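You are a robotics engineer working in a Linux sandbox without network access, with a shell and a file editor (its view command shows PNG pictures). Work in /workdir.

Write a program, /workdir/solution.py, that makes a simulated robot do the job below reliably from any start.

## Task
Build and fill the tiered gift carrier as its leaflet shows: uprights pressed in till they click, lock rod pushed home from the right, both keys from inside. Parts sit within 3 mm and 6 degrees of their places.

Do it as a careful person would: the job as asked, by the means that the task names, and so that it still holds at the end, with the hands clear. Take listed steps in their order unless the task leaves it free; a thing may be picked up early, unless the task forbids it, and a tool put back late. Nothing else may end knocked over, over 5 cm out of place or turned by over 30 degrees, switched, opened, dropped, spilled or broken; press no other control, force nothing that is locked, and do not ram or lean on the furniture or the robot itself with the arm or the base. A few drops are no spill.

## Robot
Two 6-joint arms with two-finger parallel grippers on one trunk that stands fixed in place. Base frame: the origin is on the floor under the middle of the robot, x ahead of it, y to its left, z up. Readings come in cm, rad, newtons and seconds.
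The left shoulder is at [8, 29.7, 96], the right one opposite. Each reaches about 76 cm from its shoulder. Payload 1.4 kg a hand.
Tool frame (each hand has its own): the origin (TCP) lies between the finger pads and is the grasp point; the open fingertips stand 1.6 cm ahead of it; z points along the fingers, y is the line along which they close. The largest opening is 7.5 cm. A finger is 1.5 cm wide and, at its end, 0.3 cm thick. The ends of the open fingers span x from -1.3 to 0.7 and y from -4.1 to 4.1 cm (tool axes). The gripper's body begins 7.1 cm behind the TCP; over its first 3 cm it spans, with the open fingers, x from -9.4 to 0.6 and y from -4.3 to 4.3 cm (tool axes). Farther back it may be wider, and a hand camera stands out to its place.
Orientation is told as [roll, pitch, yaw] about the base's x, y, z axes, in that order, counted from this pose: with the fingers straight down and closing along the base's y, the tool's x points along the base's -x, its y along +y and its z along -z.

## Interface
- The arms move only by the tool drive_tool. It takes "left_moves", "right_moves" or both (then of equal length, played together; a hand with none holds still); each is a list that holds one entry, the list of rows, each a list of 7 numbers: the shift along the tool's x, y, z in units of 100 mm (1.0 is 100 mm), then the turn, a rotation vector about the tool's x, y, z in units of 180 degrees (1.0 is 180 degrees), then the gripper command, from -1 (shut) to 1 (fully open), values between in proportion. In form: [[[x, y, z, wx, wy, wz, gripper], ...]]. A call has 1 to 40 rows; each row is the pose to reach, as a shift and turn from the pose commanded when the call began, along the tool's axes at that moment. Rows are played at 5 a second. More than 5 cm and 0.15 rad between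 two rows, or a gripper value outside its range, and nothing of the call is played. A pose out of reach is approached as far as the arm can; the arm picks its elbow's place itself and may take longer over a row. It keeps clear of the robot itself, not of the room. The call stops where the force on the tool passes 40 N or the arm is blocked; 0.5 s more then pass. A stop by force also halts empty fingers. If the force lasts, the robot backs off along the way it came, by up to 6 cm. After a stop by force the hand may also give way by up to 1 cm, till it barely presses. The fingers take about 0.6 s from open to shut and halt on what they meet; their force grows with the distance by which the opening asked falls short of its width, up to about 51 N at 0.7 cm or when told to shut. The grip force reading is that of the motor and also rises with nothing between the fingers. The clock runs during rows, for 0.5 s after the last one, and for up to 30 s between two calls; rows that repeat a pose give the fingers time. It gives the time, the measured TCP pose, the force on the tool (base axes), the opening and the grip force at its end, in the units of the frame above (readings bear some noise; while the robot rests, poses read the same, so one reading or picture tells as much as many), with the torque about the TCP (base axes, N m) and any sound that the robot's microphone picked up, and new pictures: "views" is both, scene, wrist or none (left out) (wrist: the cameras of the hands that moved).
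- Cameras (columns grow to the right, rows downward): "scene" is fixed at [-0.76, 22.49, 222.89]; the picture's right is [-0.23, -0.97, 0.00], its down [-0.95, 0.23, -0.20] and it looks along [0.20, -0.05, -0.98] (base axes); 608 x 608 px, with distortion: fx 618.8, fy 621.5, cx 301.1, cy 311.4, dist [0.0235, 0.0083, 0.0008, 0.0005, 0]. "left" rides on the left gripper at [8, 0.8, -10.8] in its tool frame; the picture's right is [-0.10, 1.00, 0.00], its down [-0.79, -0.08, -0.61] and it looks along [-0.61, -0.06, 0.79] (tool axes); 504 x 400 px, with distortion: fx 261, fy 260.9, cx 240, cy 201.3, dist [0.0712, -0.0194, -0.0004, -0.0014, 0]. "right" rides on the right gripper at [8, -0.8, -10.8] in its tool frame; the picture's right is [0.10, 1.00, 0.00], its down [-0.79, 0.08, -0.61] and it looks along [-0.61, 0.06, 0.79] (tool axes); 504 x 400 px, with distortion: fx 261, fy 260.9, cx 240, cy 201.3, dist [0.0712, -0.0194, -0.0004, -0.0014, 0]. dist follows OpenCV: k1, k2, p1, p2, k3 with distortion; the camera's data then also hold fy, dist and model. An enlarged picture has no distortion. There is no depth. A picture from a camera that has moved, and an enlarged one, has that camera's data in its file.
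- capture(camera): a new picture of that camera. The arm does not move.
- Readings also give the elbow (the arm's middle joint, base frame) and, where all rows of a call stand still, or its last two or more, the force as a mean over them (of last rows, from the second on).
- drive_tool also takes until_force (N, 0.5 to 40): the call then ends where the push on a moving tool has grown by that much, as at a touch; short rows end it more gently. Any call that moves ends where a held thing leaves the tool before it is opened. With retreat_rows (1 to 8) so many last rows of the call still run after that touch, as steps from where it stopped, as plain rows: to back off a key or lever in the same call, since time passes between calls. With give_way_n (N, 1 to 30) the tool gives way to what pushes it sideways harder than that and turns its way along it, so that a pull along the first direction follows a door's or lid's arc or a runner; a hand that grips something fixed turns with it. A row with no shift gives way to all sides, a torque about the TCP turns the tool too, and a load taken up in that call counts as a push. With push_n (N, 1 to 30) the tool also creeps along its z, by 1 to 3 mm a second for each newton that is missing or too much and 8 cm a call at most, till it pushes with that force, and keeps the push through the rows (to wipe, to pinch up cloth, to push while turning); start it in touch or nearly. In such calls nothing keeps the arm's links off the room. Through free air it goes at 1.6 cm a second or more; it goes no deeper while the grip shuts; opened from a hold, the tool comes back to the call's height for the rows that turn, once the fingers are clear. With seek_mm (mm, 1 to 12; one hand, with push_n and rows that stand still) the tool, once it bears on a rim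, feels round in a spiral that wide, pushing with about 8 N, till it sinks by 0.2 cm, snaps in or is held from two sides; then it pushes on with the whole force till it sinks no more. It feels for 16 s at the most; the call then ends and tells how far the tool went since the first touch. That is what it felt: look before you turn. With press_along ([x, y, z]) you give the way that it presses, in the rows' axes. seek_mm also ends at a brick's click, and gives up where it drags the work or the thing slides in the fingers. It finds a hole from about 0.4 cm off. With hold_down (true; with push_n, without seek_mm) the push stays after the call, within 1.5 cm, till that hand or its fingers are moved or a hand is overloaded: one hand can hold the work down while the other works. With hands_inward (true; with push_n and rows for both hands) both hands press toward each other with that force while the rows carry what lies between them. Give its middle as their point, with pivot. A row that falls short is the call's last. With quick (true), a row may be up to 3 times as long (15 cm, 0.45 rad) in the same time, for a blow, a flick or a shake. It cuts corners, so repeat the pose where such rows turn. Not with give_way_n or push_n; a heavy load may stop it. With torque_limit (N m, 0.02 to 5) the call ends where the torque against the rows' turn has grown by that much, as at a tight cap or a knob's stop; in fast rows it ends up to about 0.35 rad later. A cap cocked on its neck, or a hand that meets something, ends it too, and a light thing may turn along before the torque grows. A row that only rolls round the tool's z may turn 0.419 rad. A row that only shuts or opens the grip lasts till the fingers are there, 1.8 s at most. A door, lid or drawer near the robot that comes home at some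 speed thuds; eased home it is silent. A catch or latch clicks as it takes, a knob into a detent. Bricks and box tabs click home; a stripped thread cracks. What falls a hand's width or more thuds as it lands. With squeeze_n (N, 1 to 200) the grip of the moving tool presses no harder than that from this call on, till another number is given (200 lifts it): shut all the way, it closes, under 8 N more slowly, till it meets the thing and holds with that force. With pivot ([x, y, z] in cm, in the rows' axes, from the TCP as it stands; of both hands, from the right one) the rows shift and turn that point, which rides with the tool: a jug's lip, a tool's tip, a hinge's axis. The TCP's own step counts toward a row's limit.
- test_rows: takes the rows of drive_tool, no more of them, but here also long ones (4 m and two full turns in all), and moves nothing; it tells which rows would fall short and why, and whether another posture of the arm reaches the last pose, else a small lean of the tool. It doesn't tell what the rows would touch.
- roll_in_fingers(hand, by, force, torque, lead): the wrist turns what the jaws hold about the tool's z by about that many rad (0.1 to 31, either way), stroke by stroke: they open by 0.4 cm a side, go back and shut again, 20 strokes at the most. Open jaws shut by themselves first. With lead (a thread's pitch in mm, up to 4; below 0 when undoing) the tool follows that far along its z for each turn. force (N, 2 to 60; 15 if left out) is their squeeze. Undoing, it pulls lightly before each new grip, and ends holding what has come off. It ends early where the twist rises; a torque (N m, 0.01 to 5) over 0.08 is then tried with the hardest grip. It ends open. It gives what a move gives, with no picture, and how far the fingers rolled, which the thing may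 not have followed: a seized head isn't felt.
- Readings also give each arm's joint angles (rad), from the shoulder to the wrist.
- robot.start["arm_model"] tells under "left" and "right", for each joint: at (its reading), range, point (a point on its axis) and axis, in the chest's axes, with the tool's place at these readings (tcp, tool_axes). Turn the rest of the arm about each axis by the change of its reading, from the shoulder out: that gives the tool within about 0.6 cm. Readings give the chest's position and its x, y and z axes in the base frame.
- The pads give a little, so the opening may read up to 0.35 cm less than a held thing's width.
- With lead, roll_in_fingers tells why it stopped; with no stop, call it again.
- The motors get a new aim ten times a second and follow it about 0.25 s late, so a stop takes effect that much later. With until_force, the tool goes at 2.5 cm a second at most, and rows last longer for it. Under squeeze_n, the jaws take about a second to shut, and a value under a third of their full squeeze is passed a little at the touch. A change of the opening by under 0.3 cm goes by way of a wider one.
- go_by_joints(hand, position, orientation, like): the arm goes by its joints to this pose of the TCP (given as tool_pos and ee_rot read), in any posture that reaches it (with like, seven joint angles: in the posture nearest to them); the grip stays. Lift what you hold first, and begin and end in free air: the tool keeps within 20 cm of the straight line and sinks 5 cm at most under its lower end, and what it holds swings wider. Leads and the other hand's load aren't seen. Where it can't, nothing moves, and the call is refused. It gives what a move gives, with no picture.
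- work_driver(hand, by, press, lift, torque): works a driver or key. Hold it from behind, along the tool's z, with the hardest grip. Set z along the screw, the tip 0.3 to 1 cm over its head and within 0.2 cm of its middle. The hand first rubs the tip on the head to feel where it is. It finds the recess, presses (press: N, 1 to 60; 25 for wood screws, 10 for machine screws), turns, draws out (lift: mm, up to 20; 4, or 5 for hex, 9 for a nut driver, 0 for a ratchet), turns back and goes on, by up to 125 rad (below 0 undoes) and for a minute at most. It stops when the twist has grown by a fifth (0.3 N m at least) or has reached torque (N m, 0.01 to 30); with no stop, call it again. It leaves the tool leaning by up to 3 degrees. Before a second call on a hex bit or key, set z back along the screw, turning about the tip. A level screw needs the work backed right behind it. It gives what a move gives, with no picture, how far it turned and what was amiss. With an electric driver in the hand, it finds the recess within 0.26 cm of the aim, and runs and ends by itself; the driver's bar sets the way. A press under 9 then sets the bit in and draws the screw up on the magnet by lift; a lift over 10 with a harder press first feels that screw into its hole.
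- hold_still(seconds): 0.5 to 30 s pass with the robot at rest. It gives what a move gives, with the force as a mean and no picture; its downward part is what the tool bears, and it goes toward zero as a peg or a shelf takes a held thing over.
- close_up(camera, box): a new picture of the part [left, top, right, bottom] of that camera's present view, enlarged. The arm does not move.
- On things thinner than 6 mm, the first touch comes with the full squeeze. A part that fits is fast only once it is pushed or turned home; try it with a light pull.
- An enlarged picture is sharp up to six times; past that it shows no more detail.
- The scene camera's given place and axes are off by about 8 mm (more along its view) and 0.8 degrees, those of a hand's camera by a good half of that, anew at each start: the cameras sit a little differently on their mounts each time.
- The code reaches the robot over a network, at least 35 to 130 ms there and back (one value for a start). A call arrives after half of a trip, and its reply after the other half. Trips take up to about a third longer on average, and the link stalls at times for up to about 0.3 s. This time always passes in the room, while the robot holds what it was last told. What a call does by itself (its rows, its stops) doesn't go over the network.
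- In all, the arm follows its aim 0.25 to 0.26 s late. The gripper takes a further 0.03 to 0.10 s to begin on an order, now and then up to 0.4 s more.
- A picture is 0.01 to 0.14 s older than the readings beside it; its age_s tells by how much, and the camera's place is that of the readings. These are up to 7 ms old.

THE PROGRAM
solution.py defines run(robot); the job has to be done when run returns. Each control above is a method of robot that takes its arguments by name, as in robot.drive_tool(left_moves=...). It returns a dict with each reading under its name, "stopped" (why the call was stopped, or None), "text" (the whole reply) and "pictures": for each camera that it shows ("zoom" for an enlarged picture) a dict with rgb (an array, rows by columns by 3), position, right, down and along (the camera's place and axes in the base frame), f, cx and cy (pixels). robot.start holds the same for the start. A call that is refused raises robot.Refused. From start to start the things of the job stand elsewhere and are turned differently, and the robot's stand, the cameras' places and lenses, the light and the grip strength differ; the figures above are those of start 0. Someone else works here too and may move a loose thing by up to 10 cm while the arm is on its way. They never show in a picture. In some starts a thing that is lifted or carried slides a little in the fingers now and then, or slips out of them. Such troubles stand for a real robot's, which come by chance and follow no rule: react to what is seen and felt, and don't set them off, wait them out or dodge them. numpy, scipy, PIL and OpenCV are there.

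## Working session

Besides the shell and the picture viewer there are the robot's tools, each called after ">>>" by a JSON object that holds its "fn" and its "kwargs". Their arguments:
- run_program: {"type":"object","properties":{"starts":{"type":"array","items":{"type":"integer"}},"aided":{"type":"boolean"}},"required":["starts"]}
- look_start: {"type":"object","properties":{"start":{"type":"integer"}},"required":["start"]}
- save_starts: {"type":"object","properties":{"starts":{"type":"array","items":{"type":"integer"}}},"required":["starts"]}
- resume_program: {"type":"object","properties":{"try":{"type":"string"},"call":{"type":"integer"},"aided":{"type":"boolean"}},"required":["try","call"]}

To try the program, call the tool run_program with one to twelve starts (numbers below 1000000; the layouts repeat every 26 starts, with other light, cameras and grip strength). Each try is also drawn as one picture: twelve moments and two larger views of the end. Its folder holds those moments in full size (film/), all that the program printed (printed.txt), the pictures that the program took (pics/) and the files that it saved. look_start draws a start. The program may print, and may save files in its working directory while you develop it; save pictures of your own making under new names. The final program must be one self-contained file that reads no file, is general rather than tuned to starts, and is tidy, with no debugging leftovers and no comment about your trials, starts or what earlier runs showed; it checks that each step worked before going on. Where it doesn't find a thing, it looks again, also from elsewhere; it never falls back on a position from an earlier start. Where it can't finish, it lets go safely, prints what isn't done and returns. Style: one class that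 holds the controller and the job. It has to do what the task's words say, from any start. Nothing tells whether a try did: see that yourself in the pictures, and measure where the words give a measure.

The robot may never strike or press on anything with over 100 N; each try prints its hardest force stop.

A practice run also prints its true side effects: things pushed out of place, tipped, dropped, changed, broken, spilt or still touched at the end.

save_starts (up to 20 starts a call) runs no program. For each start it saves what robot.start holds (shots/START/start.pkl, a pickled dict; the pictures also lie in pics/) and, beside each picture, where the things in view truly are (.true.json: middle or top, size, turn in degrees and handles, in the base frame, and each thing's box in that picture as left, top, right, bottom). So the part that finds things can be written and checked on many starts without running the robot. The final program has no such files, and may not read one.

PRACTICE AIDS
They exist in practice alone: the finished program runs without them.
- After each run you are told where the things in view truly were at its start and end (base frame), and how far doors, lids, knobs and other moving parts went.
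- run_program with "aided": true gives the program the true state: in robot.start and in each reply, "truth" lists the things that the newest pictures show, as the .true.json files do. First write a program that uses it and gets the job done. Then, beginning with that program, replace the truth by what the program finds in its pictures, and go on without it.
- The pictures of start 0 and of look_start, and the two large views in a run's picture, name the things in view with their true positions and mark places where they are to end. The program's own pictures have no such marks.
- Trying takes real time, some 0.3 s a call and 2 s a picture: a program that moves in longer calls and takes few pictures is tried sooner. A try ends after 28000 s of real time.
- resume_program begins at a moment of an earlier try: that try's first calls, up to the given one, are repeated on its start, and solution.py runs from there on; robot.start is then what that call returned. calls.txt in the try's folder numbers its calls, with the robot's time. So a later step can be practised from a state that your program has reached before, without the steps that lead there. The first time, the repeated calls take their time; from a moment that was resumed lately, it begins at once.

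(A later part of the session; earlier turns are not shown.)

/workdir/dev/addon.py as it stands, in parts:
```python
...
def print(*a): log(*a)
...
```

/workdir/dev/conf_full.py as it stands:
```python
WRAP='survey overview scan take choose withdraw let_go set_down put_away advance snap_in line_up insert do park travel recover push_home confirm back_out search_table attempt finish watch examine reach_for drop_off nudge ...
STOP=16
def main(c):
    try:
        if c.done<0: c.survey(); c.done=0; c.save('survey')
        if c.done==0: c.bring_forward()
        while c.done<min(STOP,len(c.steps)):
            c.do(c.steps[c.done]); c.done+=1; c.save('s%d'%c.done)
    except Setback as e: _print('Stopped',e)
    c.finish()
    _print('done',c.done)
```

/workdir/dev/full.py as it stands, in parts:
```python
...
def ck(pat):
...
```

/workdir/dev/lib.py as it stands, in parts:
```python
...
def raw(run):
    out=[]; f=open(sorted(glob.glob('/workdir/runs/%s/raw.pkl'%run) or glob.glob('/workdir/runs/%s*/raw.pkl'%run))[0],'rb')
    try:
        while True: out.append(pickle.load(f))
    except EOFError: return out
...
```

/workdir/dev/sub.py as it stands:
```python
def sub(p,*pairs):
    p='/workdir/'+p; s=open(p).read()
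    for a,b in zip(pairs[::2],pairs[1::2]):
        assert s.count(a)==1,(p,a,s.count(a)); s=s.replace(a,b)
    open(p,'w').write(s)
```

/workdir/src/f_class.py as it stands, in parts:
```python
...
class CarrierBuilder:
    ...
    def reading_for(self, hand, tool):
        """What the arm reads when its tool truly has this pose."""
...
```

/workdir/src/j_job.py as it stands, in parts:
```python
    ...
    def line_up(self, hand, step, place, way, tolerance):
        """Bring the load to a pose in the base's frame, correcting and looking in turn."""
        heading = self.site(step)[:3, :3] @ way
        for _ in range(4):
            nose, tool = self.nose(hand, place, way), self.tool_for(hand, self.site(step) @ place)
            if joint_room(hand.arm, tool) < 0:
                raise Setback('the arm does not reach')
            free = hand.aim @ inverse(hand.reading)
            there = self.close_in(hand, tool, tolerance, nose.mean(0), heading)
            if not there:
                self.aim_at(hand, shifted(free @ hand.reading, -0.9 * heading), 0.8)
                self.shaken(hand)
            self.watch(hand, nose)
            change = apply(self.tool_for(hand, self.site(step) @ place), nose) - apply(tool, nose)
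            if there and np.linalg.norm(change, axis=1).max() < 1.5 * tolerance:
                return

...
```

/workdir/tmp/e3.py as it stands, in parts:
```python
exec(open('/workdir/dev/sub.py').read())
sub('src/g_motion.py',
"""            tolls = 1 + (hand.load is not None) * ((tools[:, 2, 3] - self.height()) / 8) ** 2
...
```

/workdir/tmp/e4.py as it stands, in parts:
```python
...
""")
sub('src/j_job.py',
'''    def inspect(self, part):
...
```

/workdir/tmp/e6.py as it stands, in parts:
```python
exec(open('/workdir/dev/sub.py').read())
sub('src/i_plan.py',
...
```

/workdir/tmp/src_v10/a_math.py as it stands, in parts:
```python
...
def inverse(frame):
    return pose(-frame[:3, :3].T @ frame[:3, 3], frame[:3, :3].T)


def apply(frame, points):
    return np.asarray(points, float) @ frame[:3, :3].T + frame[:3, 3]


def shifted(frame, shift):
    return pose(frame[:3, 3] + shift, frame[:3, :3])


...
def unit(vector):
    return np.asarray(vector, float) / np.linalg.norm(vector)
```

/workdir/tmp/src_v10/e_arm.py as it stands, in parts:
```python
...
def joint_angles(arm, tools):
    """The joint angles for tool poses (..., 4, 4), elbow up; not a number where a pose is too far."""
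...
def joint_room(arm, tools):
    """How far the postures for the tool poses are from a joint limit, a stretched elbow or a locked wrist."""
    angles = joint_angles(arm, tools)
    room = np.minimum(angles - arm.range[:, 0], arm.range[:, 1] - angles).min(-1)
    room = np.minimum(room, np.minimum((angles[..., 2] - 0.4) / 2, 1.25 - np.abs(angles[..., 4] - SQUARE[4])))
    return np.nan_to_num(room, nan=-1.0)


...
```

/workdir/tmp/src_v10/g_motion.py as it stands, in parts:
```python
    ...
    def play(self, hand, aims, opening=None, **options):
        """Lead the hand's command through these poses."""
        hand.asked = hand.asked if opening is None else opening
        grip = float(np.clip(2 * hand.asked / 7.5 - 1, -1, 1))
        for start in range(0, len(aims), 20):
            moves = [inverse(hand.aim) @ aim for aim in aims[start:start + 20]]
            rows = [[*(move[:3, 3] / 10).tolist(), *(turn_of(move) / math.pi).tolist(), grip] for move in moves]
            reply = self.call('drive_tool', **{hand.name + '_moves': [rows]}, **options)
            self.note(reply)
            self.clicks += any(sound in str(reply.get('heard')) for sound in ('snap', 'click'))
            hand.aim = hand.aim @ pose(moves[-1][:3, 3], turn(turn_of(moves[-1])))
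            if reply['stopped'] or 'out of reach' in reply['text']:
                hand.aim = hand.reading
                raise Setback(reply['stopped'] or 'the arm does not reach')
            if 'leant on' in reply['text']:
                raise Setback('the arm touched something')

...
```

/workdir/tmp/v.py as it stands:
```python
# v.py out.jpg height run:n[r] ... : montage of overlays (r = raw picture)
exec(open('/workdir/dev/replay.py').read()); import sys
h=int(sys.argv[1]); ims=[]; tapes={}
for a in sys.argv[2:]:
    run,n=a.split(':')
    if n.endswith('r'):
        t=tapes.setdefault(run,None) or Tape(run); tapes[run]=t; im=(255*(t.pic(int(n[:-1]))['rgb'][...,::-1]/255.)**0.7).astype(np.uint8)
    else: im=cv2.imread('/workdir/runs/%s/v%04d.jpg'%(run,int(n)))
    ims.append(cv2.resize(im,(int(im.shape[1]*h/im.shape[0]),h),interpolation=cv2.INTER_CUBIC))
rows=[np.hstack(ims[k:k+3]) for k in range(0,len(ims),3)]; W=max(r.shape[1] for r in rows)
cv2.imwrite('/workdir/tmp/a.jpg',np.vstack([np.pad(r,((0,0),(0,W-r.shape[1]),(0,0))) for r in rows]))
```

```bash
cd /workdir && cat src/e_arm.py; awk '$1>=477' runs/038_start71/log.txt | grep -v " see " | cut -c1-170 | head -60
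```

```text
# ---------------------------------------------------------------- the arm's geometry

JOINTS = [0, 1, 3, 4, 5, 6]
STIFFNESS = np.array([80, 80, 80, 11, 11, 11]) * 100.0
SQUARE = np.array([0, 0, 1, 1, 1, 0]) * math.pi / 2
INWARD = 1.22  # how far a shoulder may swing inward before the elbow meets the trunk


def chain(arm, angles):
    """The tool's pose, the joints' axes and points on them."""
    motion, axes, points = np.eye(4), [], []
    for axis, point, change in zip(arm.axes, arm.points, angles - arm.at):
        axes.append(motion[:3, :3] @ axis)
        points.append(apply(motion, point))
        swing = turn(axis * change)
        motion = motion @ pose(point - swing @ point, swing)
    return motion @ arm.tool, np.array(axes), np.array(points)


def make_arm(model, chest):
    """The arm's model, restated for the square posture: upper arm up, forearm ahead, fingers down."""
    arm = Record(at=np.array(model['at'])[JOINTS], axes=np.array([unit(model['axis'][k]) for k in JOINTS]),
                 points=apply(chest, np.array(model['point'])[JOINTS]),
                 tool=chest @ pose(model['tcp'], Rotation.from_matrix(np.array(model['tool_axes']).T).as_matrix()))
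    tool, axes, points = chain(arm, SQUARE)
    wrist = np.array([points[5, 0], points[5, 1], points[4, 2]])
    limits = np.array(model['range'])[JOINTS]
    limits[0, 1] = min(limits[0, 1], INWARD)
    return Record(at=SQUARE, axes=axes, points=points, tool=tool, wrist=wrist, range=limits,
                  wrist_in_tool=apply(inverse(tool), wrist))


def joint_angles(arm, tools):
    """The joint angles for tool poses (..., 4, 4), elbow up; not a number where a pose is too far."""
    foot, shoulder, elbow, knuckle = arm.points[:4]
    wrist = tools[..., :3, :3] @ arm.wrist_in_tool + tools[..., :3, 3] - foot
    heading = np.arctan2(wrist[..., 1], wrist[..., 0])
    rows = tools[..., :3, :3] @ DOWN
    cos, sin = np.cos(heading)[..., None], np.sin(heading)[..., None]
    out, across = cos * rows[..., 0, :] + sin * rows[..., 1, :], cos * rows[..., 1, :] - sin * rows[..., 0, :]
    pitch, roll = np.arctan2(out[..., 2], rows[..., 2, 2]), -np.arcsin(np.clip(across[..., 2], -1, 1))
    spin = np.arctan2(across[..., 0], across[..., 1])
    drop = knuckle[2] - arm.wrist[2]
    ahead = np.hypot(wrist[..., 0], wrist[..., 1]) + drop * np.sin(pitch) - (shoulder[0] - foot[0])
    above = wrist[..., 2] + drop * np.cos(pitch) - (shoulder[2] - foot[2])
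    upper, fore = np.linalg.norm(elbow - shoulder), np.linalg.norm(knuckle - elbow)
    cosine = (ahead ** 2 + above ** 2 - upper ** 2 - fore ** 2) / (2 * upper * fore)
    bend = np.arccos(np.where(np.abs(cosine) < 1, cosine, np.nan))
    lean = np.arctan2(ahead, above) - np.arctan2(fore * np.sin(bend), upper + fore * cosine)
    bend = bend - math.atan2(knuckle[0] - elbow[0], knuckle[2] - elbow[2])
    signs = np.sign(arm.axes[range(6), (2, 1, 1, 1, 0, 2)])
    return SQUARE + signs * np.stack([heading, lean, bend, pitch - lean - bend, roll, spin], axis=-1)


def swerved(arm, angles, shift):
    """The posture in which the tool is shifted by so much."""
    return joint_angles(arm, shifted(chain(arm, angles)[0], shift))


def joint_room(arm, tools):
    """How far the postures for the tool poses are from a joint limit, a stretched elbow or a locked wrist."""
    angles = joint_angles(arm, tools)
    room = np.minimum(angles - arm.range[:, 0], arm.range[:, 1] - angles).min(-1)
    room = np.minimum(room, np.minimum((angles[..., 2] - 0.4) / 2, 1.25 - np.abs(angles[..., 4] - SQUARE[4])))
    return np.nan_to_num(room, nan=-1.0)


def cramp(room):
    """What it costs to work with so little room in the joints."""
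    return 0.06 / np.maximum(room - 0.04, 0.01)


def error_twists(arm, angles):
    """How the true tool differs from its reading (6, 24), for errors of one standard deviation each.

    They are: the joints' zero points, their sag under weight, the arm's mounting, and what remains at the tool.
    """
    tool, axes, points = chain(arm, angles)
    joints = np.c_[np.cross(points, axes), axes].T * DEG
    levers = (np.cross(apply(tool, (-4, 0, -9)) - points, -Z) * axes).sum(1)
    return np.c_[joints * (1.0, 1.0, 1.0, 1.8, 1.8, 2.2), joints * levers * (0, 0.015, 0.02, 0.06, 0.06, 0.06),
                 freedom(pose(arm.points[0]), 0.12, 0.12), freedom(tool, 0.09, 0.18)]


def bends(arm, angles, point, force):
    """How far the joints' commands must lead them to press with a force (N) at a point."""
    _, axes, points = chain(arm, angles)
    return (np.cross(point - points, force) * axes).sum(1) / STIFFNESS


def tool_reading(reply, name):
    rotation = Rotation.from_euler('xyz', reply[name + '_ee_rot']).as_matrix() @ DOWN
    return pose(reply[name + '_tool_pos'], rotation), np.array(reply[name + '_joint angles'])[JOINTS]
        [176, 139,  73],
        [177, 141,  75],
        [205, 177,  94],
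        [204, 176,  94],
        [204, 176,  93]],
       [[179, 143,  77],
        [180, 143,  77],
        [179, 142,  76],
        [204, 176,  93],
        [204, 176,  93],
        [205, 177,  93]],
       [[181, 144,  77],
        [182, 145,  78],
        [180, 143,  76],
        [203, 176,  93],
        [204, 176,  93],
        [205, 177,  93]],
       [[132, 110,  93],
        [149, 126, 106],
        [136, 111,  88],
        [113,  78,  55],
        [123,  93,  63],
        [135, 111,  74]],
       [[149, 132, 120],
        [164, 145, 130],
        [132, 109,  89],
        [131, 106,  68],
        [133, 109,  64],
        [138, 116,  64]],
       [[132, 119, 109],
        [143, 125, 112],
        [110,  86,  67],
        [139, 118,  69],
        [155, 132,  76],
        [174, 150,  87]]], shape=(396, 504, 3), dtype=uint8), tone=array([[[5.31, 5.11, 4.61],
        [5.31, 5.11, 4.61],
        [5.31, 5.11, 4.61],
        [5.44, 5.31, 4.77],
        [5.43, 5.3 , 4.77],
        [5.43, 5.3 , 4.77]],
       [[5.32, 5.12, 4.62],
        [5.32, 5.12, 4.62],
        [5.32, 5.12, 4.61],
        [5.43, 5.3 , 4.77],
        [5.43, 5.3 , 4.77],
        [5.44, 5.3 , 4.77]],
       [[5.33, 5.13, 4.63],
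        [5.33, 5.13, 4.63],
        [5.32, 5.12, 4.62],
        [5.43, 5.3 , 4.77],
        [5.43, 5.3 , 4.77],
        [5.43, 5.3 , 4.77]],
       [[5.07, 4.91, 4.75],
        [5.06, 4.9 , 4.72],
        [5.01, 4.82, 4.6 ],
        [4.96, 4.67, 4.41],
        [4.98, 4.74, 4.44],
        [5.  , 4.78, 4.47]],
       [[5.13, 5.01, 4.9 ],
        [5.11, 4.97, 4.84],
```

```bash
cd /workdir && cat > tmp/q.py <<'E'
exec(open('/workdir/dev/full.py').read())
import sys
run,a,b=sys.argv[1],int(sys.argv[2]),int(sys.argv[3])
c=ck('/workdir/runs/%s/ck_*survey*'%run)
for e in raw(run):
    if e['name']=='aim' and a<=e['n']<=b:
        h=[h for h in c.hands if h.name==e['hand']][0]
        print(e['n'],e['hand'][0],np.round(e['q'],2),'aim',np.round(joint_angles(h.arm,e['aim']),2),'room %.3f %.3f'%(joint_room(h.arm,e['reading']),joint_room(h.arm,e['aim'])))
    if e['name']=='drive_tool' and a<=e['n']<=b and 'reach' in e['r']['text']: print(e['r']['text'].split('\n')[0][:400])
print(h.arm.__dict__.keys()); print(getattr(h.arm,'limits',None))
E
OMP_NUM_THREADS=1 python3 tmp/q.py 038_start71 440 490;  OMP_NUM_THREADS=1 python3 tmp/v.py 400 038_start71:445 038_start71:448 038_start71:451 038_start71:462 038_start71:467 038_start71:472
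```

```text
442 r [0.87 0.95 0.8  1.18 2.01 0.65] aim [0.87 0.95 0.8  1.18 2.01 0.65] room 0.203 0.199
446 r [0.87 0.96 0.94 1.03 2.01 0.64] aim [0.87 0.96 0.93 1.03 2.01 0.63] room 0.268 0.263
449 r [0.86 1.01 0.83 1.12 2.   0.65] aim [0.86 1.02 0.81 1.12 2.   0.65] room 0.213 0.205
452 r [0.86 1.01 0.83 1.11 2.   0.65] aim [0.86 1.03 0.8  1.13 2.   0.66] room 0.214 0.201
453 r [0.86 1.03 0.81 1.12 2.   0.66] aim [0.86 1.04 0.8  1.13 2.   0.67] room 0.205 0.200
454 r [0.86 1.02 0.83 1.1  2.   0.66] aim [0.86 1.04 0.84 1.09 2.   0.67] room 0.217 0.220
455 r [0.86 1.02 0.85 1.09 2.   0.66] aim [0.86 1.04 0.84 1.08 2.   0.66] room 0.222 0.222
456 r [0.86 1.02 0.85 1.09 2.   0.66] aim [0.86 1.04 0.84 1.09 2.   0.66] room 0.225 0.221
457 r [0.86 1.02 0.85 1.09 2.   0.66] aim [0.86 1.05 0.84 1.08 1.99 0.66] room 0.224 0.221
458 r [0.86 1.03 0.84 1.09 2.   0.66] aim [0.86 1.05 0.84 1.08 1.99 0.66] room 0.220 0.221
459 r [0.86 1.03 0.84 1.09 2.   0.66] aim [0.86 1.04 0.85 1.08 1.98 0.66] room 0.222 0.223
460 r [0.86 1.03 0.84 1.09 2.   0.66] aim [0.86 1.04 0.82 1.11 1.98 0.66] room 0.219 0.212
463 r [0.86 1.03 0.82 1.12 2.   0.65] aim [0.86 1.02 0.81 1.12 2.   0.65] room 0.211 0.205
464 r [0.84 1.23 0.36 1.42 1.93 0.66] aim [0.84 1.24 0.34 1.44 1.93 0.66] room -0.025 -0.028
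465 r [0.84 1.22 0.34 1.45 1.93 0.66] aim [0.84  nan  nan  nan 1.93 0.66] room -0.028 -1.000
468 r [0.84 1.26 0.3  1.46 1.93 0.66] aim [0.84  nan  nan  nan 1.94 0.67] room -0.055 -1.000
469 r [0.84 1.21 0.46 1.37 1.94 0.67] aim [0.84 1.23 0.39 1.41 1.95 0.67] room 0.027 -0.005
470 r [0.84 1.22 0.41 1.4  1.94 0.67] aim [0.85 1.24 0.36 1.43 1.94 0.67] room 0.010 -0.020
473 r [0.84 1.22 0.39 1.42 1.94 0.67] aim [0.85 1.28 0.26 1.49 1.94 0.67] room -0.010 -0.070
474 r [0.84 1.23 0.36 1.45 1.94 0.67] aim [0.85  nan  nan  nan 1.94 0.67] room -0.021 -1.000
time: 841.2
475 r [0.84 1.24 0.32 1.48 1.94 0.67] aim [0.84 1.23 0.33 1.46 1.94 0.67] room -0.033 -0.033
476 r [0.84 1.24 0.3  1.48 1.94 0.66] aim [0.84 1.23 0.33 1.46 1.94 0.67] room -0.054 -0.033
time: 843.6
477 r [0.85 1.23 0.27 1.52 1.94 0.67] aim [0.85 1.21 0.31 1.49 1.94 0.67] room -0.047 -0.047
time: 844.6
478 r [0.86 1.23 0.26 1.54 1.94 0.67] aim [0.86 1.23 0.26 1.54 1.94 0.67] room -0.072 -0.072
time: 846.8
479 r [0.86 1.2  0.3  1.54 1.94 0.68] aim [0.86 1.2  0.29 1.54 1.94 0.68] room -0.054 -0.054
time: 848.7
480 r [0.87 1.17 0.32 1.54 1.94 0.69] aim [0.87 1.16 0.34 1.53 1.94 0.69] room -0.031 -0.031
time: 857.0
482 r [0.78 0.92 0.06 1.33 2.21 0.6 ] aim [0.77 0.75 0.42 1.15 2.21 0.6 ] room 0.008 0.008
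time: 860.4
483 r [0.53 0.93 0.03 1.44 2.15 0.54] aim [0.53 0.72 0.46 1.22 2.14 0.54] room 0.029 0.029
time: 863.1
484 r [0.4  0.92 0.03 1.49 2.12 0.51] aim [0.4  0.71 0.46 1.28 2.12 0.51] room 0.028 0.028
time: 865.5
485 r [0.29 0.92 0.04 1.53 2.09 0.48] aim [0.29 0.72 0.44 1.33 2.09 0.48] room 0.018 0.018
time: 866.9
486 r [0.27 0.92 0.03 1.54 2.08 0.47] aim [0.27 0.72 0.44 1.33 2.08 0.47] room 0.020 0.020
time: 868.6
487 r [0.3  0.79 0.2  1.52 2.1  0.5 ] aim [0.3  0.74 0.32 1.46 2.1  0.5 ] room -0.042 -0.042
490 r [-1.57  0.08  1.68  1.39  1.58  0.01] aim [-1.57  0.08  1.66  1.41  1.59  0.01] room 0.144 0.129
dict_keys(['at', 'axes', 'points', 'tool', 'wrist', 'range', 'wrist_in_tool'])
None
```

View /workdir/tmp/a.jpg

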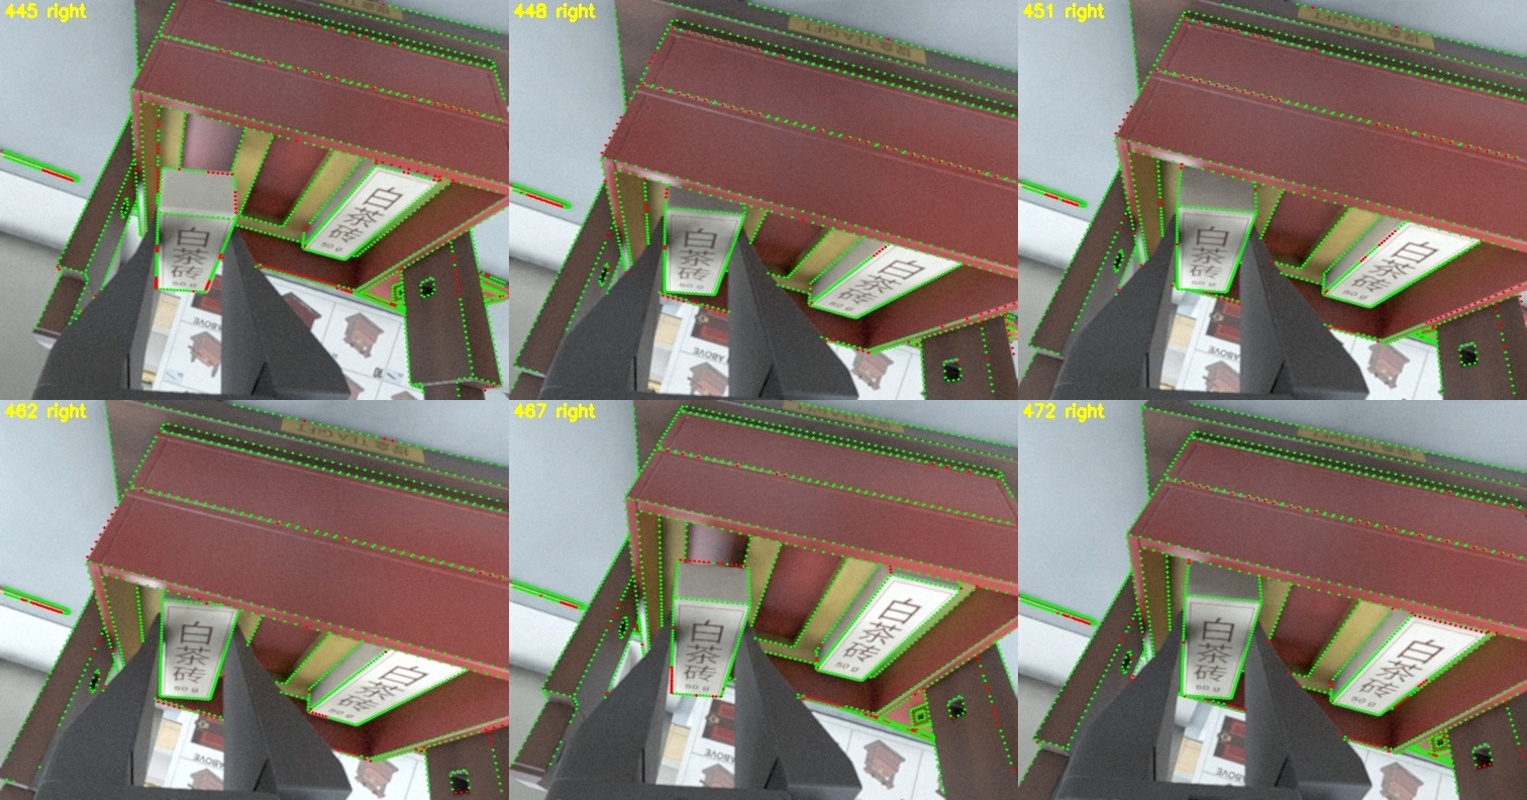

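```bash
cd /workdir && sed -i 's/ identify close_view/ identify/' dev/conf_full.py && cat src/d_fit.py
```

```text
# ---------------------------------------------------------------- fitting shapes to pictures

BINS = 8


def camera_frame(picture):
    axes = np.array([picture['right'], picture['down'], picture['along']], float).T
    return pose(picture['position'], Rotation.from_matrix(axes).as_matrix())


def lens_of(picture):
    return Record(f=picture['f'], centre=np.array([picture['cx'], picture['cy']]),
                  size=np.array(np.shape(picture['rgb'])[1::-1]))


def make_view(picture, frame):
    """A picture with its camera and its colour gradients."""
    rgb = np.asarray(picture['rgb'])
    tone = cv2.GaussianBlur(np.log(rgb.astype(np.float32) + 25), (0, 0), 0.9)
    return Record(rgb=rgb, tone=tone, frame=frame, maps={}, **vars(lens_of(picture)),
                  slopes=[cv2.Sobel(tone, cv2.CV_32F, dx, 1 - dx, scale=1 / 8) for dx in (1, 0)])


def project(view, points):
    local = apply(inverse(view.frame), points)
    return view.f * local[..., :2] / np.maximum(local[..., 2:], 0.5) + view.centre, local[..., 2]


def in_picture(view, points, margin=3):
    pixels, depth = project(view, points)
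    return (depth > 3) & (pixels > margin).all(-1) & (pixels < view.size - 1 - margin).all(-1)


def pixel_rates(view, points):
    """How the points' pixels move (n, 2, 6) under a twist."""
    local = apply(inverse(view.frame), points)
    axes = view.frame[:3, :3].T
    shift = view.f / local[:, 2, None, None] * (axes[:2] - (local[:, :2] / local[:, 2:])[..., None] * axes[2])
    return np.concatenate([shift, np.cross(points[:, None], shift)], axis=2)


def hidden(eye, points, bodies):
    """Which points lie behind one of the bodies (shape, pose), seen from the eye; its own housing aside."""
    result = np.zeros(len(points), bool)
    for shape, frame in bodies:
        back = inverse(frame)
        start = apply(back, eye)
        rays = apply(back, points) - start
        reach = np.clip(rays @ (shape.middle - start) / (rays * rays).sum(1), 0, 1)
        near = np.flatnonzero(np.linalg.norm(start + reach[:, None] * rays - shape.middle, axis=1) < shape.radius)
        for planes in shape.solids if len(near) else ():
            heights = planes[:, :3] @ start + planes[:, 3] + 0.02
            if heights.max() > 2.5:
                rates = rays[near] @ planes[:, :3].T + 1e-9
                cuts = -heights / rates
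                enters, leaves = np.where(rates < 0, cuts, 0).max(1), np.where(rates > 0, cuts, 1).min(1)
                result[near] |= np.maximum(enters, 0) < np.minimum(leaves, 1)
    return result


def visible_edges(view, bodies, others, margin=3):
    """Samples of the bodies' edges that the view shows, each weighted by its length in the picture."""
    eye, found = view.frame[:3, 3], [np.zeros((0, 7))]
    for number, (shape, frame) in enumerate(bodies):
        sight = apply(inverse(frame), eye) - shape.points
        sight /= np.linalg.norm(sight, axis=1)[:, None]
        first, second = ((normal * sight).sum(1) for normal in shape.normals)
        shown = np.where(shape.sharp, np.maximum(first, second) > 0.12, first * second < 0)
        shown &= np.abs((shape.steps * sight).sum(1)) < 0.997 * np.linalg.norm(shape.steps, axis=1)
        found.append(np.c_[apply(frame, shape.points[shown]), shape.steps[shown] @ frame[:3, :3].T,
                           np.full(shown.sum(), number)])
    found = np.vstack(found)
    found = found[in_picture(view, found[:, :3], margin)]
    found = found[~hidden(eye, found[:, :3], list(bodies) + list(others))]
    rates = pixel_rates(view, found[:, :3])
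    along = (rates[..., :3] @ found[:, 3:6, None])[..., 0]
    lengths = np.linalg.norm(along, axis=1)
    return Record(points=found[:, :3], pixels=project(view, found[:, :3])[0], rates=rates, owner=found[:, 6].astype(int),
                  normals=along[:, ::-1] * (-1, 1) / lengths[:, None], weight=np.minimum(lengths / 4, 1))


def edge_maps(view, blur):
    """Per direction, how much edge lies within about `blur` pixels of each place."""
    if 'sharp' not in view.maps:
        gx, gy = view.slopes
        xx, xy, yy = (cv2.GaussianBlur(cv2.transform(a * b, np.ones((1, 3), np.float32)), (0, 0), 0.8)
                      for a, b in ((gx, gx), (gx, gy), (gy, gy)))
        view.maps['sharp'] = []
        for angle in np.arange(BINS) * math.pi / BINS:
            c, s = math.cos(angle), math.sin(angle)
            across = np.sqrt(np.maximum(c * c * xx + 2 * c * s * xy + s * s * yy, 0))
            along = np.sqrt(np.maximum(xx + yy - across * across, 0))
            excess = np.maximum(across - 2 * along, 0) ** 2
            view.maps['sharp'].append(excess / (excess + 0.04 ** 2))
    if blur not in view.maps:
        step = max(1, blur // 2)
        maps = []
        for sharp in view.maps['sharp']:
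            small = cv2.resize(sharp, None, fx=1 / step, fy=1 / step, interpolation=cv2.INTER_AREA)
            near, around = (cv2.GaussianBlur(small, (0, 0), size / step) for size in (blur, 2 * blur + 3))
            maps.append(np.pad((near - 0.7 * around) * math.hypot(1, blur / 1.5), 1))
        view.maps[blur] = np.array(maps), step
    return view.maps[blur]


def edge_steps(view, edges, reach):
    """For each sample, the distance along its normal to the likeliest edge, and that edge's strength."""
    offsets = np.arange(-math.ceil(2 * reach) - 1, math.ceil(2 * reach) + 1.1, 0.5)
    normals, sums = edges.normals[:, None], 0
    for side in (-2, 0, 2):
        spots = edges.pixels[:, None] + offsets[:, None] * normals + side * normals[..., ::-1] * (1, -1)
        sums = sums + sum(cv2.remap(slope, spots.astype(np.float32), None, cv2.INTER_CUBIC) * normals[..., k, None]
                          for k, slope in enumerate(view.slopes))
    strength = np.linalg.norm(sums, axis=2) / 3
    before, here, after = strength[:, :-2], strength[:, 1:-1], strength[:, 2:]
    worth = ((here > before) & (here >= after)) * here / (here + 0.1) * np.exp(-0.5 * (offsets[1:-1] / reach) ** 2)
    rows, best = np.arange(len(worth)), worth.argmax(1)
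    before, here, after = before[rows, best], here[rows, best], after[rows, best]
    steps = offsets[1:-1][best] + 0.25 * (after - before) / np.maximum(2 * here - before - after, 1e-9)
    return steps, here ** 2 / (here ** 2 + 0.025 ** 2) * (worth.max(1) > 0)


def search(view, bodies, twists, others):
    """Likely values of the freedoms, best first, from a swarm that settles on ever sharper edge maps."""
    random = np.random.default_rng(0)
    edges = visible_edges(view, bodies, others, -20)
    keep = np.argsort(random.random(len(edges.owner)) / edges.weight)[:300]
    if len(keep) < 8:
        return []
    rates = edges.rates[keep] @ twists[edges.owner[keep]]
    gains, axes = np.linalg.svd(rates.reshape(2 * len(keep), -1) / math.sqrt(len(keep)), full_matrices=False)[1:]
    count = min(7, (gains > 0.8).sum())
    if not count:
        return []
    gains, axes = gains[:count], axes[:count]
    rates, pixels = (rates @ axes.T).astype(np.float32), edges.pixels[keep].astype(np.float32)
    bins = np.round(np.arctan2(*edges.normals[keep].T[::-1]) / math.pi * BINS).astype(np.int32) % BINS

    def leaders(swarm, blur, number, gap):
        maps, step = edge_maps(view, blur)
        columns, rows = (np.clip((pixels[:, k] + 0.5 + swarm.astype(np.float32) @ rates[:, k].T) / step + 1,
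                                 0, maps.shape[2 - k] - 1).astype(np.int32) for k in (0, 1))
        scores = maps.ravel()[(bins * maps.shape[1] + rows) * maps.shape[2] + columns].mean(1)
        order = swarm[np.argsort(0.003 * (swarm ** 2).sum(1) - scores)[:600]]
        free, chosen = np.ones(len(order), bool), []
        while free.any() and len(chosen) < number:
            chosen.append(free.argmax())
            free &= np.linalg.norm((order - order[chosen[-1]]) * gains, axis=1) > gap
        return order[chosen]

    size = int(np.clip(150 * np.prod(np.maximum(gains / 2, 1)), 300, 1500))
    swarm = random.normal(size=(3 * size, count)) * 1.2
    for blur in [blur for blur in (16, 8, 4, 2) if blur <= max(2, gains[0] / 3)] + [1]:
        for spread in (1.2, 0.6):
            best = leaders(swarm, blur, 40, 0.7 * blur)
            noise = random.normal(size=(size, count)) * np.minimum(spread * blur / gains, 0.6) / math.sqrt(count / 3)
            parents = random.integers(len(best), size=size) * random.integers(1, 3, size) // 2
            swarm = np.vstack([best, best[parents] + noise])
    return list(leaders(swarm, 1, 3, 3.0) @ axes)


def settle(view, posed, twists, others, values, heeded):
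    """Draw the bodies' edges onto those of the picture, starting from these values of the freedoms."""
    for reach in (3.0, 2.0, 1.5, 1.5):
        edges = visible_edges(view, posed(values), others)
        if len(edges.owner) < 8:
            return None
        rows = (edges.normals[:, None] @ edges.rates @ twists[edges.owner])[:, 0]
        steps, trust = edge_steps(view, edges, reach)
        amounts = np.bincount(edges.owner, edges.weight, len(twists))
        share = trust * edges.weight * (heeded / (1 + amounts / 60))[edges.owner]
        change = np.zeros(len(values))
        for _ in range(4):
            weights = share / (1 + ((steps - rows @ change) / (0.6 * reach)) ** 2) ** 2
            information = rows.T @ (rows * weights[:, None]) + np.eye(len(values))
            change = np.linalg.solve(information, rows.T @ (weights * steps) - values)
        values = values + change
    support = np.bincount(edges.owner, edges.weight * trust * (np.abs(steps - rows @ change) < 1.5), len(twists))
    return Record(values=values, spread=np.linalg.inv(information), amounts=amounts,
                  matches=support / np.maximum(amounts, 5),
                  merit=support.sum() / (amounts.sum() + 10) - 0.003 * values @ values / len(twists))


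def fit(view, posed, twists, others=(), least=0.0):
    """The values of the freedoms (each of unit variance) that lay the bodies' edges best on the view; or None.

    posed(values) gives the bodies (shape, pose), and twists (body, 6, freedom) how they move with the values.
    A long way that ends in a middling fit is searched anew from there. Bodies that match less than `least` have no say.
    """
    def middles(values):
        return project(view, np.array([apply(frame, shape.middle) for shape, frame in posed(values)]))[0]

    start, best = np.zeros(twists.shape[2]), None
    for scale in (1.0, 0.5, 0.25):
        guesses = [start + scale * values for values in search(view, posed(start), scale * twists, others)] + [start]
        results = [best] + [settle(view, posed, twists, others, values, 1.0) for values in guesses]
        best = max((result for result in results if result), key=lambda result: result.merit, default=None)
        if best is None or best.amounts.sum() < 150 or not 0.4 < best.merit < 0.88:
            break
        start = best.values
        if np.abs(middles(start) - middles(0 * start)).max() < 6:
            break
    if best and best.matches.min() < least:
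        return settle(view, posed, twists, others, best.values, best.matches >= least)
    return best


def fit_alone(view, shape, frame, twists, others=()):
    """The pose of one body that fits the view best."""
    result = fit(view, lambda values: [(shape, screw(twists @ values) @ frame)], twists[None], others)
    return screw(twists @ result.values) @ frame if result else frame
```

```bash
cd /workdir && python3 - <<'E'
exec(open('dev/sub.py').read())
sub('src/e_arm.py','''def joint_room(arm, tools):''','''def within_reach(arm, tool):
    """The pose, drawn in toward the shoulder as far as it takes to keep the elbow bent."""
    inward = 0.05 * unit(arm.points[1] - apply(tool, arm.wrist_in_tool))
    while not joint_angles(arm, tool)[2] > STRETCHED and inward @ (arm.points[1] - apply(tool, arm.wrist_in_tool)) > 1:
        tool = shifted(tool, inward)
    return tool


def joint_room(arm, tools):''',"(angles[..., 2] - 0.4) / 2","(angles[..., 2] - STRETCHED) / 2",
"INWARD = 1.22","STRETCHED = 0.4  # the angle below which an elbow is too nearly straight\nINWARD = 1.22")
sub('src/g_motion.py',"moves = [inverse(hand.aim) @ aim for aim in aims[start:start + 20]]","moves = [inverse(hand.aim) @ within_reach(hand.arm, aim) for aim in aims[start:start + 20]]")
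sub('src/j_job.py',"            if joint_room(hand.arm, tool) < 0:\n","            if joint_room(hand.arm, self.reading_for(hand, tool)) < 0:\n")
E
awk '/>do middle tea finger/{f=1} />do lid/{f=0} f' runs/038_start68/log.txt | grep -vE " see |>watch|>park|^ \[|^  +\[" | cut -c1-215 | head -120
```

```text
 564 1107.8 1343 >do middle tea finger
 564 1107.8 1343   >attempt middle tea finger
 564 1107.8 1343     >choose middle tea finger 
 564 1107.8 1344     plan ('right', 'cost 0.47', '', 'w', 2.97, 'z', '[0.31 0.01 -0.95]')
 564 1107.8 1344     >take finger
 564 1107.8 1344       >reach_for finger
 564 1107.8 1344           >travel left [6.00 55.00 100.00]
 567 1121.7 1352             mv l 52 cmd [-30.96 50.38 10.42] got [-30.76 50.58 10.33] lead [-0.18 -0.17 -0.11] F [-0.7  0.2 -0.2] op 6.04/6.00   
 567 1121.7 1352         >travel right [42.09 -26.04 81.67] 
 568 1123.9 1353           mv r 1 cmd [0.00 0.00 0.00] got [0.08 0.04 0.04] lead [-0.19 0.20 0.21] F [-0.5 -1.4  0.8] op 3.99/3.97   
 570 1133.8 1358           mv r 40 cmd [36.31 29.50 -18.41] got [36.09 29.53 -18.22] lead [0.04 0.17 0.02] F [-1.2  0.  -0.4] op 3.99/3.97   
 574 1136.5 1362         mv r 4 cmd [0.96 0.30 -2.83] got [1.00 0.39 -2.75] lead [-0.01 0.08 -0.06] F [-0.2  0.7  0.9] op 3.99/3.97   
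 576 1138.2 1364         mv r 3 cmd [0.56 -0.06 -1.96] got [0.21 0.02 -2.08] lead [0.34 0.01 0.06] F [-1.7  0.1  0.5] op 3.99/3.97   
 577 1139.0 1364         mv r 1 cmd [0.35 -0.08 0.12] got [0.33 -0.10 -0.02] lead [0.37 0.02 0.20] F [-2.2 -0.3 -0.3] op 3.99/3.97   
 578 1139.9 1364         mv r 1 cmd [0.02 0.02 0.14] got [0.13 0.07 0.09] lead [0.26 -0.03 0.24] F [0.5 0.5 1.1] op 3.99/3.97   
 579 1140.9 1365         mv r 1 cmd [-0.11 -0.05 0.04] got [-0.05 0.03 0.00] lead [0.20 -0.11 0.28] F [ 2.4 -0.2 -0.8] op 3.99/3.97   
 579 1140.9 1365       <reach_for [[-0.    0.95 -0.31  0.61]
 580 1142.4 1366       mv r 1 cmd [0.00 0.00 0.00] got [-0.08 -0.19 -0.05] lead [0.28 0.08 0.33] F [1.2 0.3 1. ] op 2.94/0.00 squeeze_n  
 581 1143.8 1367       mv r 4 cmd [0.01 -0.01 3.01] got [-0.26 0.06 2.58] lead [0.55 0.01 0.76] F [-0.6  0.5 -1.1] op 2.94/0.00   
 582 1143.8 1367     >insert finger middle tea finger
 582 1143.8 1367       >travel right [38.21 5.99 88.48]
 584 1154.5 1378         mv r 28 cmd [-5.85 32.16 8.62] got [-5.35 32.11 9.40] lead [0.05 0.06 -0.02] F [-0.3 -0.8 -0.5] op 2.94/0.00   
 585 1154.5 1380       >line_up right middle tea finger [0.00 0.00 11.70]  
 587 1154.5 1385       off [-0.09 -0.14 0.06][-0.28 0.12 0.45] held [0.46 -0.00 2.85][-117.34 -117.93 18.49]
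 587 1154.5 1385       >line_up right middle tea finger [0.00 0.00 8.00]  
 588 1157.8 1386         mv r 2 cmd [-0.14 0.12 -3.75] got [-0.30 0.06 -3.88] lead [0.21 0.12 0.11] F [ 0.5  0.9 -0.7] op 2.94/0.00   
 589 1158.7 1387         mv r 1 cmd [0.19 0.06 0.13] got [0.18 -0.05 0.06] lead [0.22 0.22 0.17] F [-1.3 -0.6  0.4] op 2.94/0.00   
 591 1158.7 1390       off [0.02 0.09 -0.06][0.03 0.13 -0.04] held [0.46 0.00 2.84][-117.42 -117.91 18.42]
 591 1158.7 1390       >advance right [38.17 6.02 83.50]    
 592 1161.0 1391         mv r 1 cmd [0.09 -0.02 -0.35] got [0.05 0.09 -0.29] lead [0.25 0.11 0.11] F [-2.  -1.6 -1.7] op 2.94/0.00   nose[-0.10 -0.04 0.95][-0.03 -0.13 0.07]
 593 1161.9 1392         mv r 1 cmd [0.04 -0.11 -0.64] got [0.11 -0.01 -0.13] lead [0.18 0.02 -0.40] F [0.1 0.5 3.4] op 2.94/0.00   nose[-0.12 0.08 0.82][0.08 0.58 -0.16]
 594 1162.7 1393         mv r 1 cmd [-0.07 -0.09 -0.35] got [-0.04 0.03 -0.05] lead [0.15 -0.11 -0.70] F [ 0.5 -0.2  3.9] op 2.94/0.00   nose[-0.15 0.05 0.77][0.25 0.58 -0.05]
 595 1167.4 1397         mv r 20 cmd [0.00 0.00 0.00] got [0.11 0.11 -0.01] lead [0.04 -0.22 -0.69] F [-0.3  0.1  1.6] op 2.94/0.00   nose[-0.26 0.17 0.76][0.54 0.62 -0.02]
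 596 1168.5 1398         mv r 1 cmd [-0.15 -0.24 -0.16] got [0.06 -0.08 0.04] lead [-0.17 -0.38 -0.90] F [0.5 2.9 2.5] op 2.94/0.00   nose[-0.19 0.24 0.80][0.65 0.84 -0.12]
 597 1173.1 1403         mv r 20 cmd [0.00 0.00 0.00] got [-0.06 0.08 -0.05] lead [-0.11 -0.46 -0.85] F [-0.9 -0.2  2.9] op 2.94/0.00   nose[-0.26 0.16 0.75][0.25 0.68 -0.13]
 598 1174.1 1404         mv r 1 cmd [-0.15 -0.24 -0.01] got [0.00 -0.05 -0.01] lead [-0.26 -0.64 -0.85] F [-0.2 -0.9  2.3] op 2.94/0.00   nose[-0.20 0.16 0.74][0.24 0.47 0.14]
 599 1178.8 1408         mv r 20 cmd [0.00 0.00 0.00] got [-0.08 -0.24 -0.75] lead [-0.18 -0.40 -0.10] F [-0.1 -0.7  0.9] op 2.94/0.00   nose[0.09 0.06 -0.01][-0.06 -0.45 0.13]
 599 1178.8 1408       <advance True
 601 1178.8 1413       >let_go right base [38.62 6.00 80.65]
 602 1182.1 1414         mv r 1 cmd [0.00 0.00 0.00] got [-0.22 -0.23 -0.14] lead [0.04 -0.17 0.04] F [0.9 1.6 0.1] op 3.63/3.67   
 602 1182.1 1414         >withdraw right
 603 1183.8 1416           mv r 5 cmd [0.01 -0.04 4.00] got [-0.22 -0.24 3.34] lead [0.27 0.03 0.70] F [ 0.  -0.5 -1.2] op 3.63/3.67   
 603 1183.8 1416     >confirm middle tea finger
 603 1183.8 1416       >travel right [34.80 6.00 89.77] 
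 604 1185.0 1416         mv r 1 cmd [0.00 0.00 0.00] got [0.07 -0.02 0.14] lead [0.20 0.05 0.56] F [-0.3  0.  -0.7] op 6.04/6.00   
 605 1187.2 1418         mv r 6 cmd [-3.30 0.48 2.38] got [-3.32 0.33 2.53] lead [0.22 0.20 0.42] F [0.9 1.4 0.2] op 6.04/6.00   
 605 1187.2 1418       >examine right middle tea finger
 607 1187.2 1422       <examine True
 607 1187.2 1422       misfit [0.01 0.34 -0.50]tilt 0.72 yaw -0.2
 607 1187.2 1422       SETBACK it does not sit in its place
 607 1187.2 1422     SETBACK it does not sit in its place
middle tea finger: it does not sit in its place
 607 1187.2 1422   >recover
 607 1187.2 1422     >overview
 607 1187.2 1422         >travel right [6.00 -55.00 100.00]
 610 1204.0 1430           mv r 60 cmd [-28.68 -61.73 10.11] got [-28.34 -61.78 10.39] lead [-0.13 0.25 0.13] F [ 0.4 -1.5 -0.4] op 6.04/6.00   
 615 1204.0 1439     >search_table
 615 1204.0 1439   >attempt middle tea finger
 615 1204.0 1439     >choose middle tea finger 
 615 1204.0 1440     plan ('left', 'cost 3.86', '', 'w', 2.97, 'z', '[-0.02 0.01 -1.00]')
 615 1204.0 1440     >take finger
 615 1204.0 1440       >reach_for finger
 615 1204.0 1440         >travel left [41.03 5.97 88.25] 
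 616 1208.7 1441           mv l 1 cmd [0.00 0.00 0.00] got [-0.04 0.03 0.01] lead [-0.09 0.00 0.02] F [-0.5  0.1  0.2] op 3.93/3.97   
 619 1222.9 1448           mv l 55 cmd [34.23 -49.74 -11.92] got [34.24 -49.69 -11.64] lead [-0.10 -0.05 -0.26] F [ 0.7 -0.1 -0.2] op 3.93/3.97   
 623 1226.3 1453         mv l 4 cmd [-0.40 -0.15 -3.30] got [-0.47 -0.15 -3.24] lead [-0.03 -0.05 -0.32] F [ 1.5 -0.7  0. ] op 3.93/3.97   
 625 1228.4 1456         mv l 3 cmd [0.05 -0.06 -2.05] got [0.08 -0.14 -1.91] lead [-0.06 0.03 -0.46] F [ 0.2  0.  -0.3] op 3.93/3.97   
 626 1229.2 1457         mv l 1 cmd [-0.02 0.09 -0.14] got [0.04 0.00 -0.15] lead [-0.13 0.12 -0.45] F [1.2 0.3 2.7] op 3.93/3.97   
 626 1229.2 1457       <reach_for [[-0.   -0.99  0.1   1.87]
 627 1230.8 1459       mv l 1 cmd [0.00 0.00 0.00] got [-0.08 0.22 -0.01] lead [-0.05 -0.10 -0.44] F [-1.8  2.1 -0.8] op 2.94/0.00 squeeze_n  
 627 1230.8 1459     >insert finger middle tea finger
 627 1230.8 1459       >line_up left middle tea finger [0.00 0.00 8.00]  
 628 1231.7 1460         mv l 1 cmd [0.00 -0.04 1.64] got [0.05 -0.10 1.25] lead [-0.09 -0.04 -0.04] F [-2.3  1.1 -0.5] op 2.94/0.00   
 630 1231.7 1466       off [0.17 0.21 -0.42][2.26 0.26 -0.41] held [1.82 0.02 3.13][-123.40 123.48 -8.20]
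 630 1231.7 1466       >advance left [40.84 6.02 83.51]    
 631 1235.0 1467         mv l 1 cmd [-0.10 0.20 -0.41] got [-0.11 -0.08 -0.20] lead [-0.09 0.24 -0.26] F [-3.2  0.9  0.3] op 2.94/0.00   nose[0.29 -0.02 0.73][0.10 -0.28 -0.00]
 632 1235.8 1467         mv l 1 cmd [0.02 0.28 -0.51] got [0.21 0.11 -0.10] lead [-0.27 0.41 -0.67] F [ 1.8 -0.4  4.6] op 2.94/0.00   nose[0.21 0.18 0.63][0.22 -0.62 0.27]
 633 1236.7 1468         mv l 1 cmd [-0.18 0.17 -0.36] got [-0.08 -0.05 0.05] lead [-0.38 0.64 -1.08] F [ 2.4 -1.1  4.4] op 2.94/0.00   nose[0.25 0.11 0.67][0.38 -0.71 -0.11]
 634 1237.6 1469         mv l 1 cmd [-0.11 0.23 -0.02] got [-0.04 0.14 -0.01] lead [-0.45 0.73 -1.09] F [-0.3  0.   2.5] op 2.94/0.00   nose[0.11 0.07 0.67][0.32 -0.50 0.08]
 635 1242.2 1473         mv l 20 cmd [0.00 0.00 0.00] got [-0.04 0.03 0.02] lead [-0.41 0.70 -1.11] F [ 0.8 -0.2  5.8] op 2.94/0.00   nose[0.08 0.01 0.70][-0.03 -0.52 0.26]
 636 1243.1 1474         mv l 1 cmd [-0.01 0.06 0.02] got [-0.05 -0.02 -0.03] lead [-0.37 0.78 -1.06] F [ 0.6 -0.3  4.7] op 2.94/0.00   nose[0.08 -0.04 0.67][-0.04 -0.35 -0.00]
 637 1247.8 1478         mv l 20 cmd [0.00 0.00 0.00] got [-0.19 0.28 -0.17] lead [-0.18 0.50 -0.89] F [-1.1  0.   0.5] op 2.94/0.00   nose[-0.23 -0.24 0.52][-0.37 0.29 0.00]
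 638 1248.7 1479         mv l 1 cmd [0.23 -0.22 -0.16] got [0.01 -0.09 -0.54] lead [0.04 0.37 -0.51] F [-1.2  1.6  1.7] op 2.94/0.00   nose[-0.17 -0.25 0.00][-1.03 0.71 -0.07]
 638 1248.7 1479       <advance True
 640 1248.7 1485       >let_go left base [38.63 6.00 80.65]
 641 1252.5 1487         mv l 1 cmd [0.00 0.00 0.00] got [-0.03 0.07 -0.13] lead [0.07 0.30 -0.38] F [ 0.5 -0.2  1. ] op 3.63/3.67   
 641 1252.5 1487         >withdraw left
 642 1254.2 1488           mv l 5 cmd [0.31 0.02 3.99] got [0.25 -0.05 3.63] lead [0.13 0.37 -0.01] F [-0.8  0.3  0.2] op 3.63/3.67   
 642 1254.2 1488     >confirm middle tea finger
 642 1254.2 1488       >travel left [37.02 6.00 90.49] 
 643 1255.6 1489         mv l 1 cmd [0.00 0.00 0.00] got [-0.07 0.08 -0.21] lead [0.20 0.29 0.20] F [ 0.5  1.2 -0.1] op 6.04/6.00   
 644 1259.5 1491         mv l 14 cmd [-3.86 -0.55 3.51] got [-3.79 -0.20 3.56] lead [0.12 -0.06 0.15] F [ 0.7 -0.7 -0.3] op 6.04/6.00   
 644 1259.5 1491       >examine left middle tea finger
 646 1259.5 1496       <examine True
 646 1259.5 1496       misfit [-0.06 -0.07 -0.19]tilt 0.51 yaw 0.2
 646 1259.5 1496       SETBACK it does not sit in its place
 646 1259.5 1496     SETBACK it does not sit in its place
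middle tea finger: it does not sit in its place
 646 1259.5 1496   >recover
 646 1259.5 1496     >overview
 646 1259.5 1496         >travel left [6.00 55.00 100.00]
 649 1274.6 1503           mv l 51 cmd [-30.21 49.68 9.84] got [-29.97 49.76 9.99] lead [-0.12 -0.14 -0.00] F [ 0.2 -0.3  0.4] op 6.04/6.00   
 654 1274.6 1510     >search_table
 654 1274.6 1510   >attempt middle tea finger
 654 1274.6 1510     >choose middle tea finger 
 654 1274.6 1511     plan ('left', 'cost 0.50', '', 'w', 2.97, 'z', '[0.23 0.03 -0.97]')
 654 1274.6 1511     >take finger
 654 1274.6 1511       >reach_for finger
 654 1274.6 1511         >travel left [37.04 5.87 88.58] 
 655 1279.3 1512           mv l 1 cmd [0.00 0.00 0.00] got [-0.11 -0.08 0.03] lead [-0.01 -0.06 -0.03] F [0.2 0.  0.1] op 3.93/3.97   
 658 1294.1 1520           mv l 55 cmd [30.31 -49.90 -11.80] got [30.38 -50.15 -11.55] lead [-0.07 0.18 -0.28] F [-0.5  0.2  0.2] op 3.93/3.97   
 662 1297.6 1526         mv l 4 cmd [0.80 0.42 -3.28] got [0.79 0.58 -3.25] lead [-0.06 0.03 -0.31] F [ 0.2 -0.1 -0.2] op 3.93/3.97   
 664 1300.0 1530         mv l 2 cmd [0.45 -0.12 -1.94] got [0.49 -0.13 -2.04] lead [-0.10 0.04 -0.21] F [-0.4  1.  -1.3] op 3.93/3.97   
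 664 1300.0 1530       <reach_for [[-0.    0.95 -0.31  0.59]
 665 1301.4 1531       mv l 1 cmd [0.00 0.00 0.00] got [-0.03 -0.05 -0.05] lead [-0.07 0.09 -0.16] F [-0.8  0.  -0.9] op 2.97/0.00 squeeze_n  
 665 1301.4 1531     >insert finger middle tea finger
 665 1301.4 1531       >line_up left middle tea finger [0.00 0.00 8.00]  
 666 1302.3 1532         mv l 1 cmd [0.07 -0.04 1.26] got [-0.06 0.04 0.70] lead [0.07 0.01 0.40] F [ 0.8 -0.2 -0.8] op 2.94/0.00   
 667 1303.4 1532         mv l 1 cmd [0.10 -0.09 0.57] got [0.14 -0.05 0.58] lead [0.03 -0.03 0.39] F [ 0.5 -0.4 -0.5] op 2.94/0.00   
 670 1306.2 1538         mv l 1 cmd [-0.06 -0.17 -0.17] got [-0.15 -0.11 -0.10] lead [0.11 -0.09 0.33] F [ 0.   0.8 -0.8] op 2.94/0.00   
```

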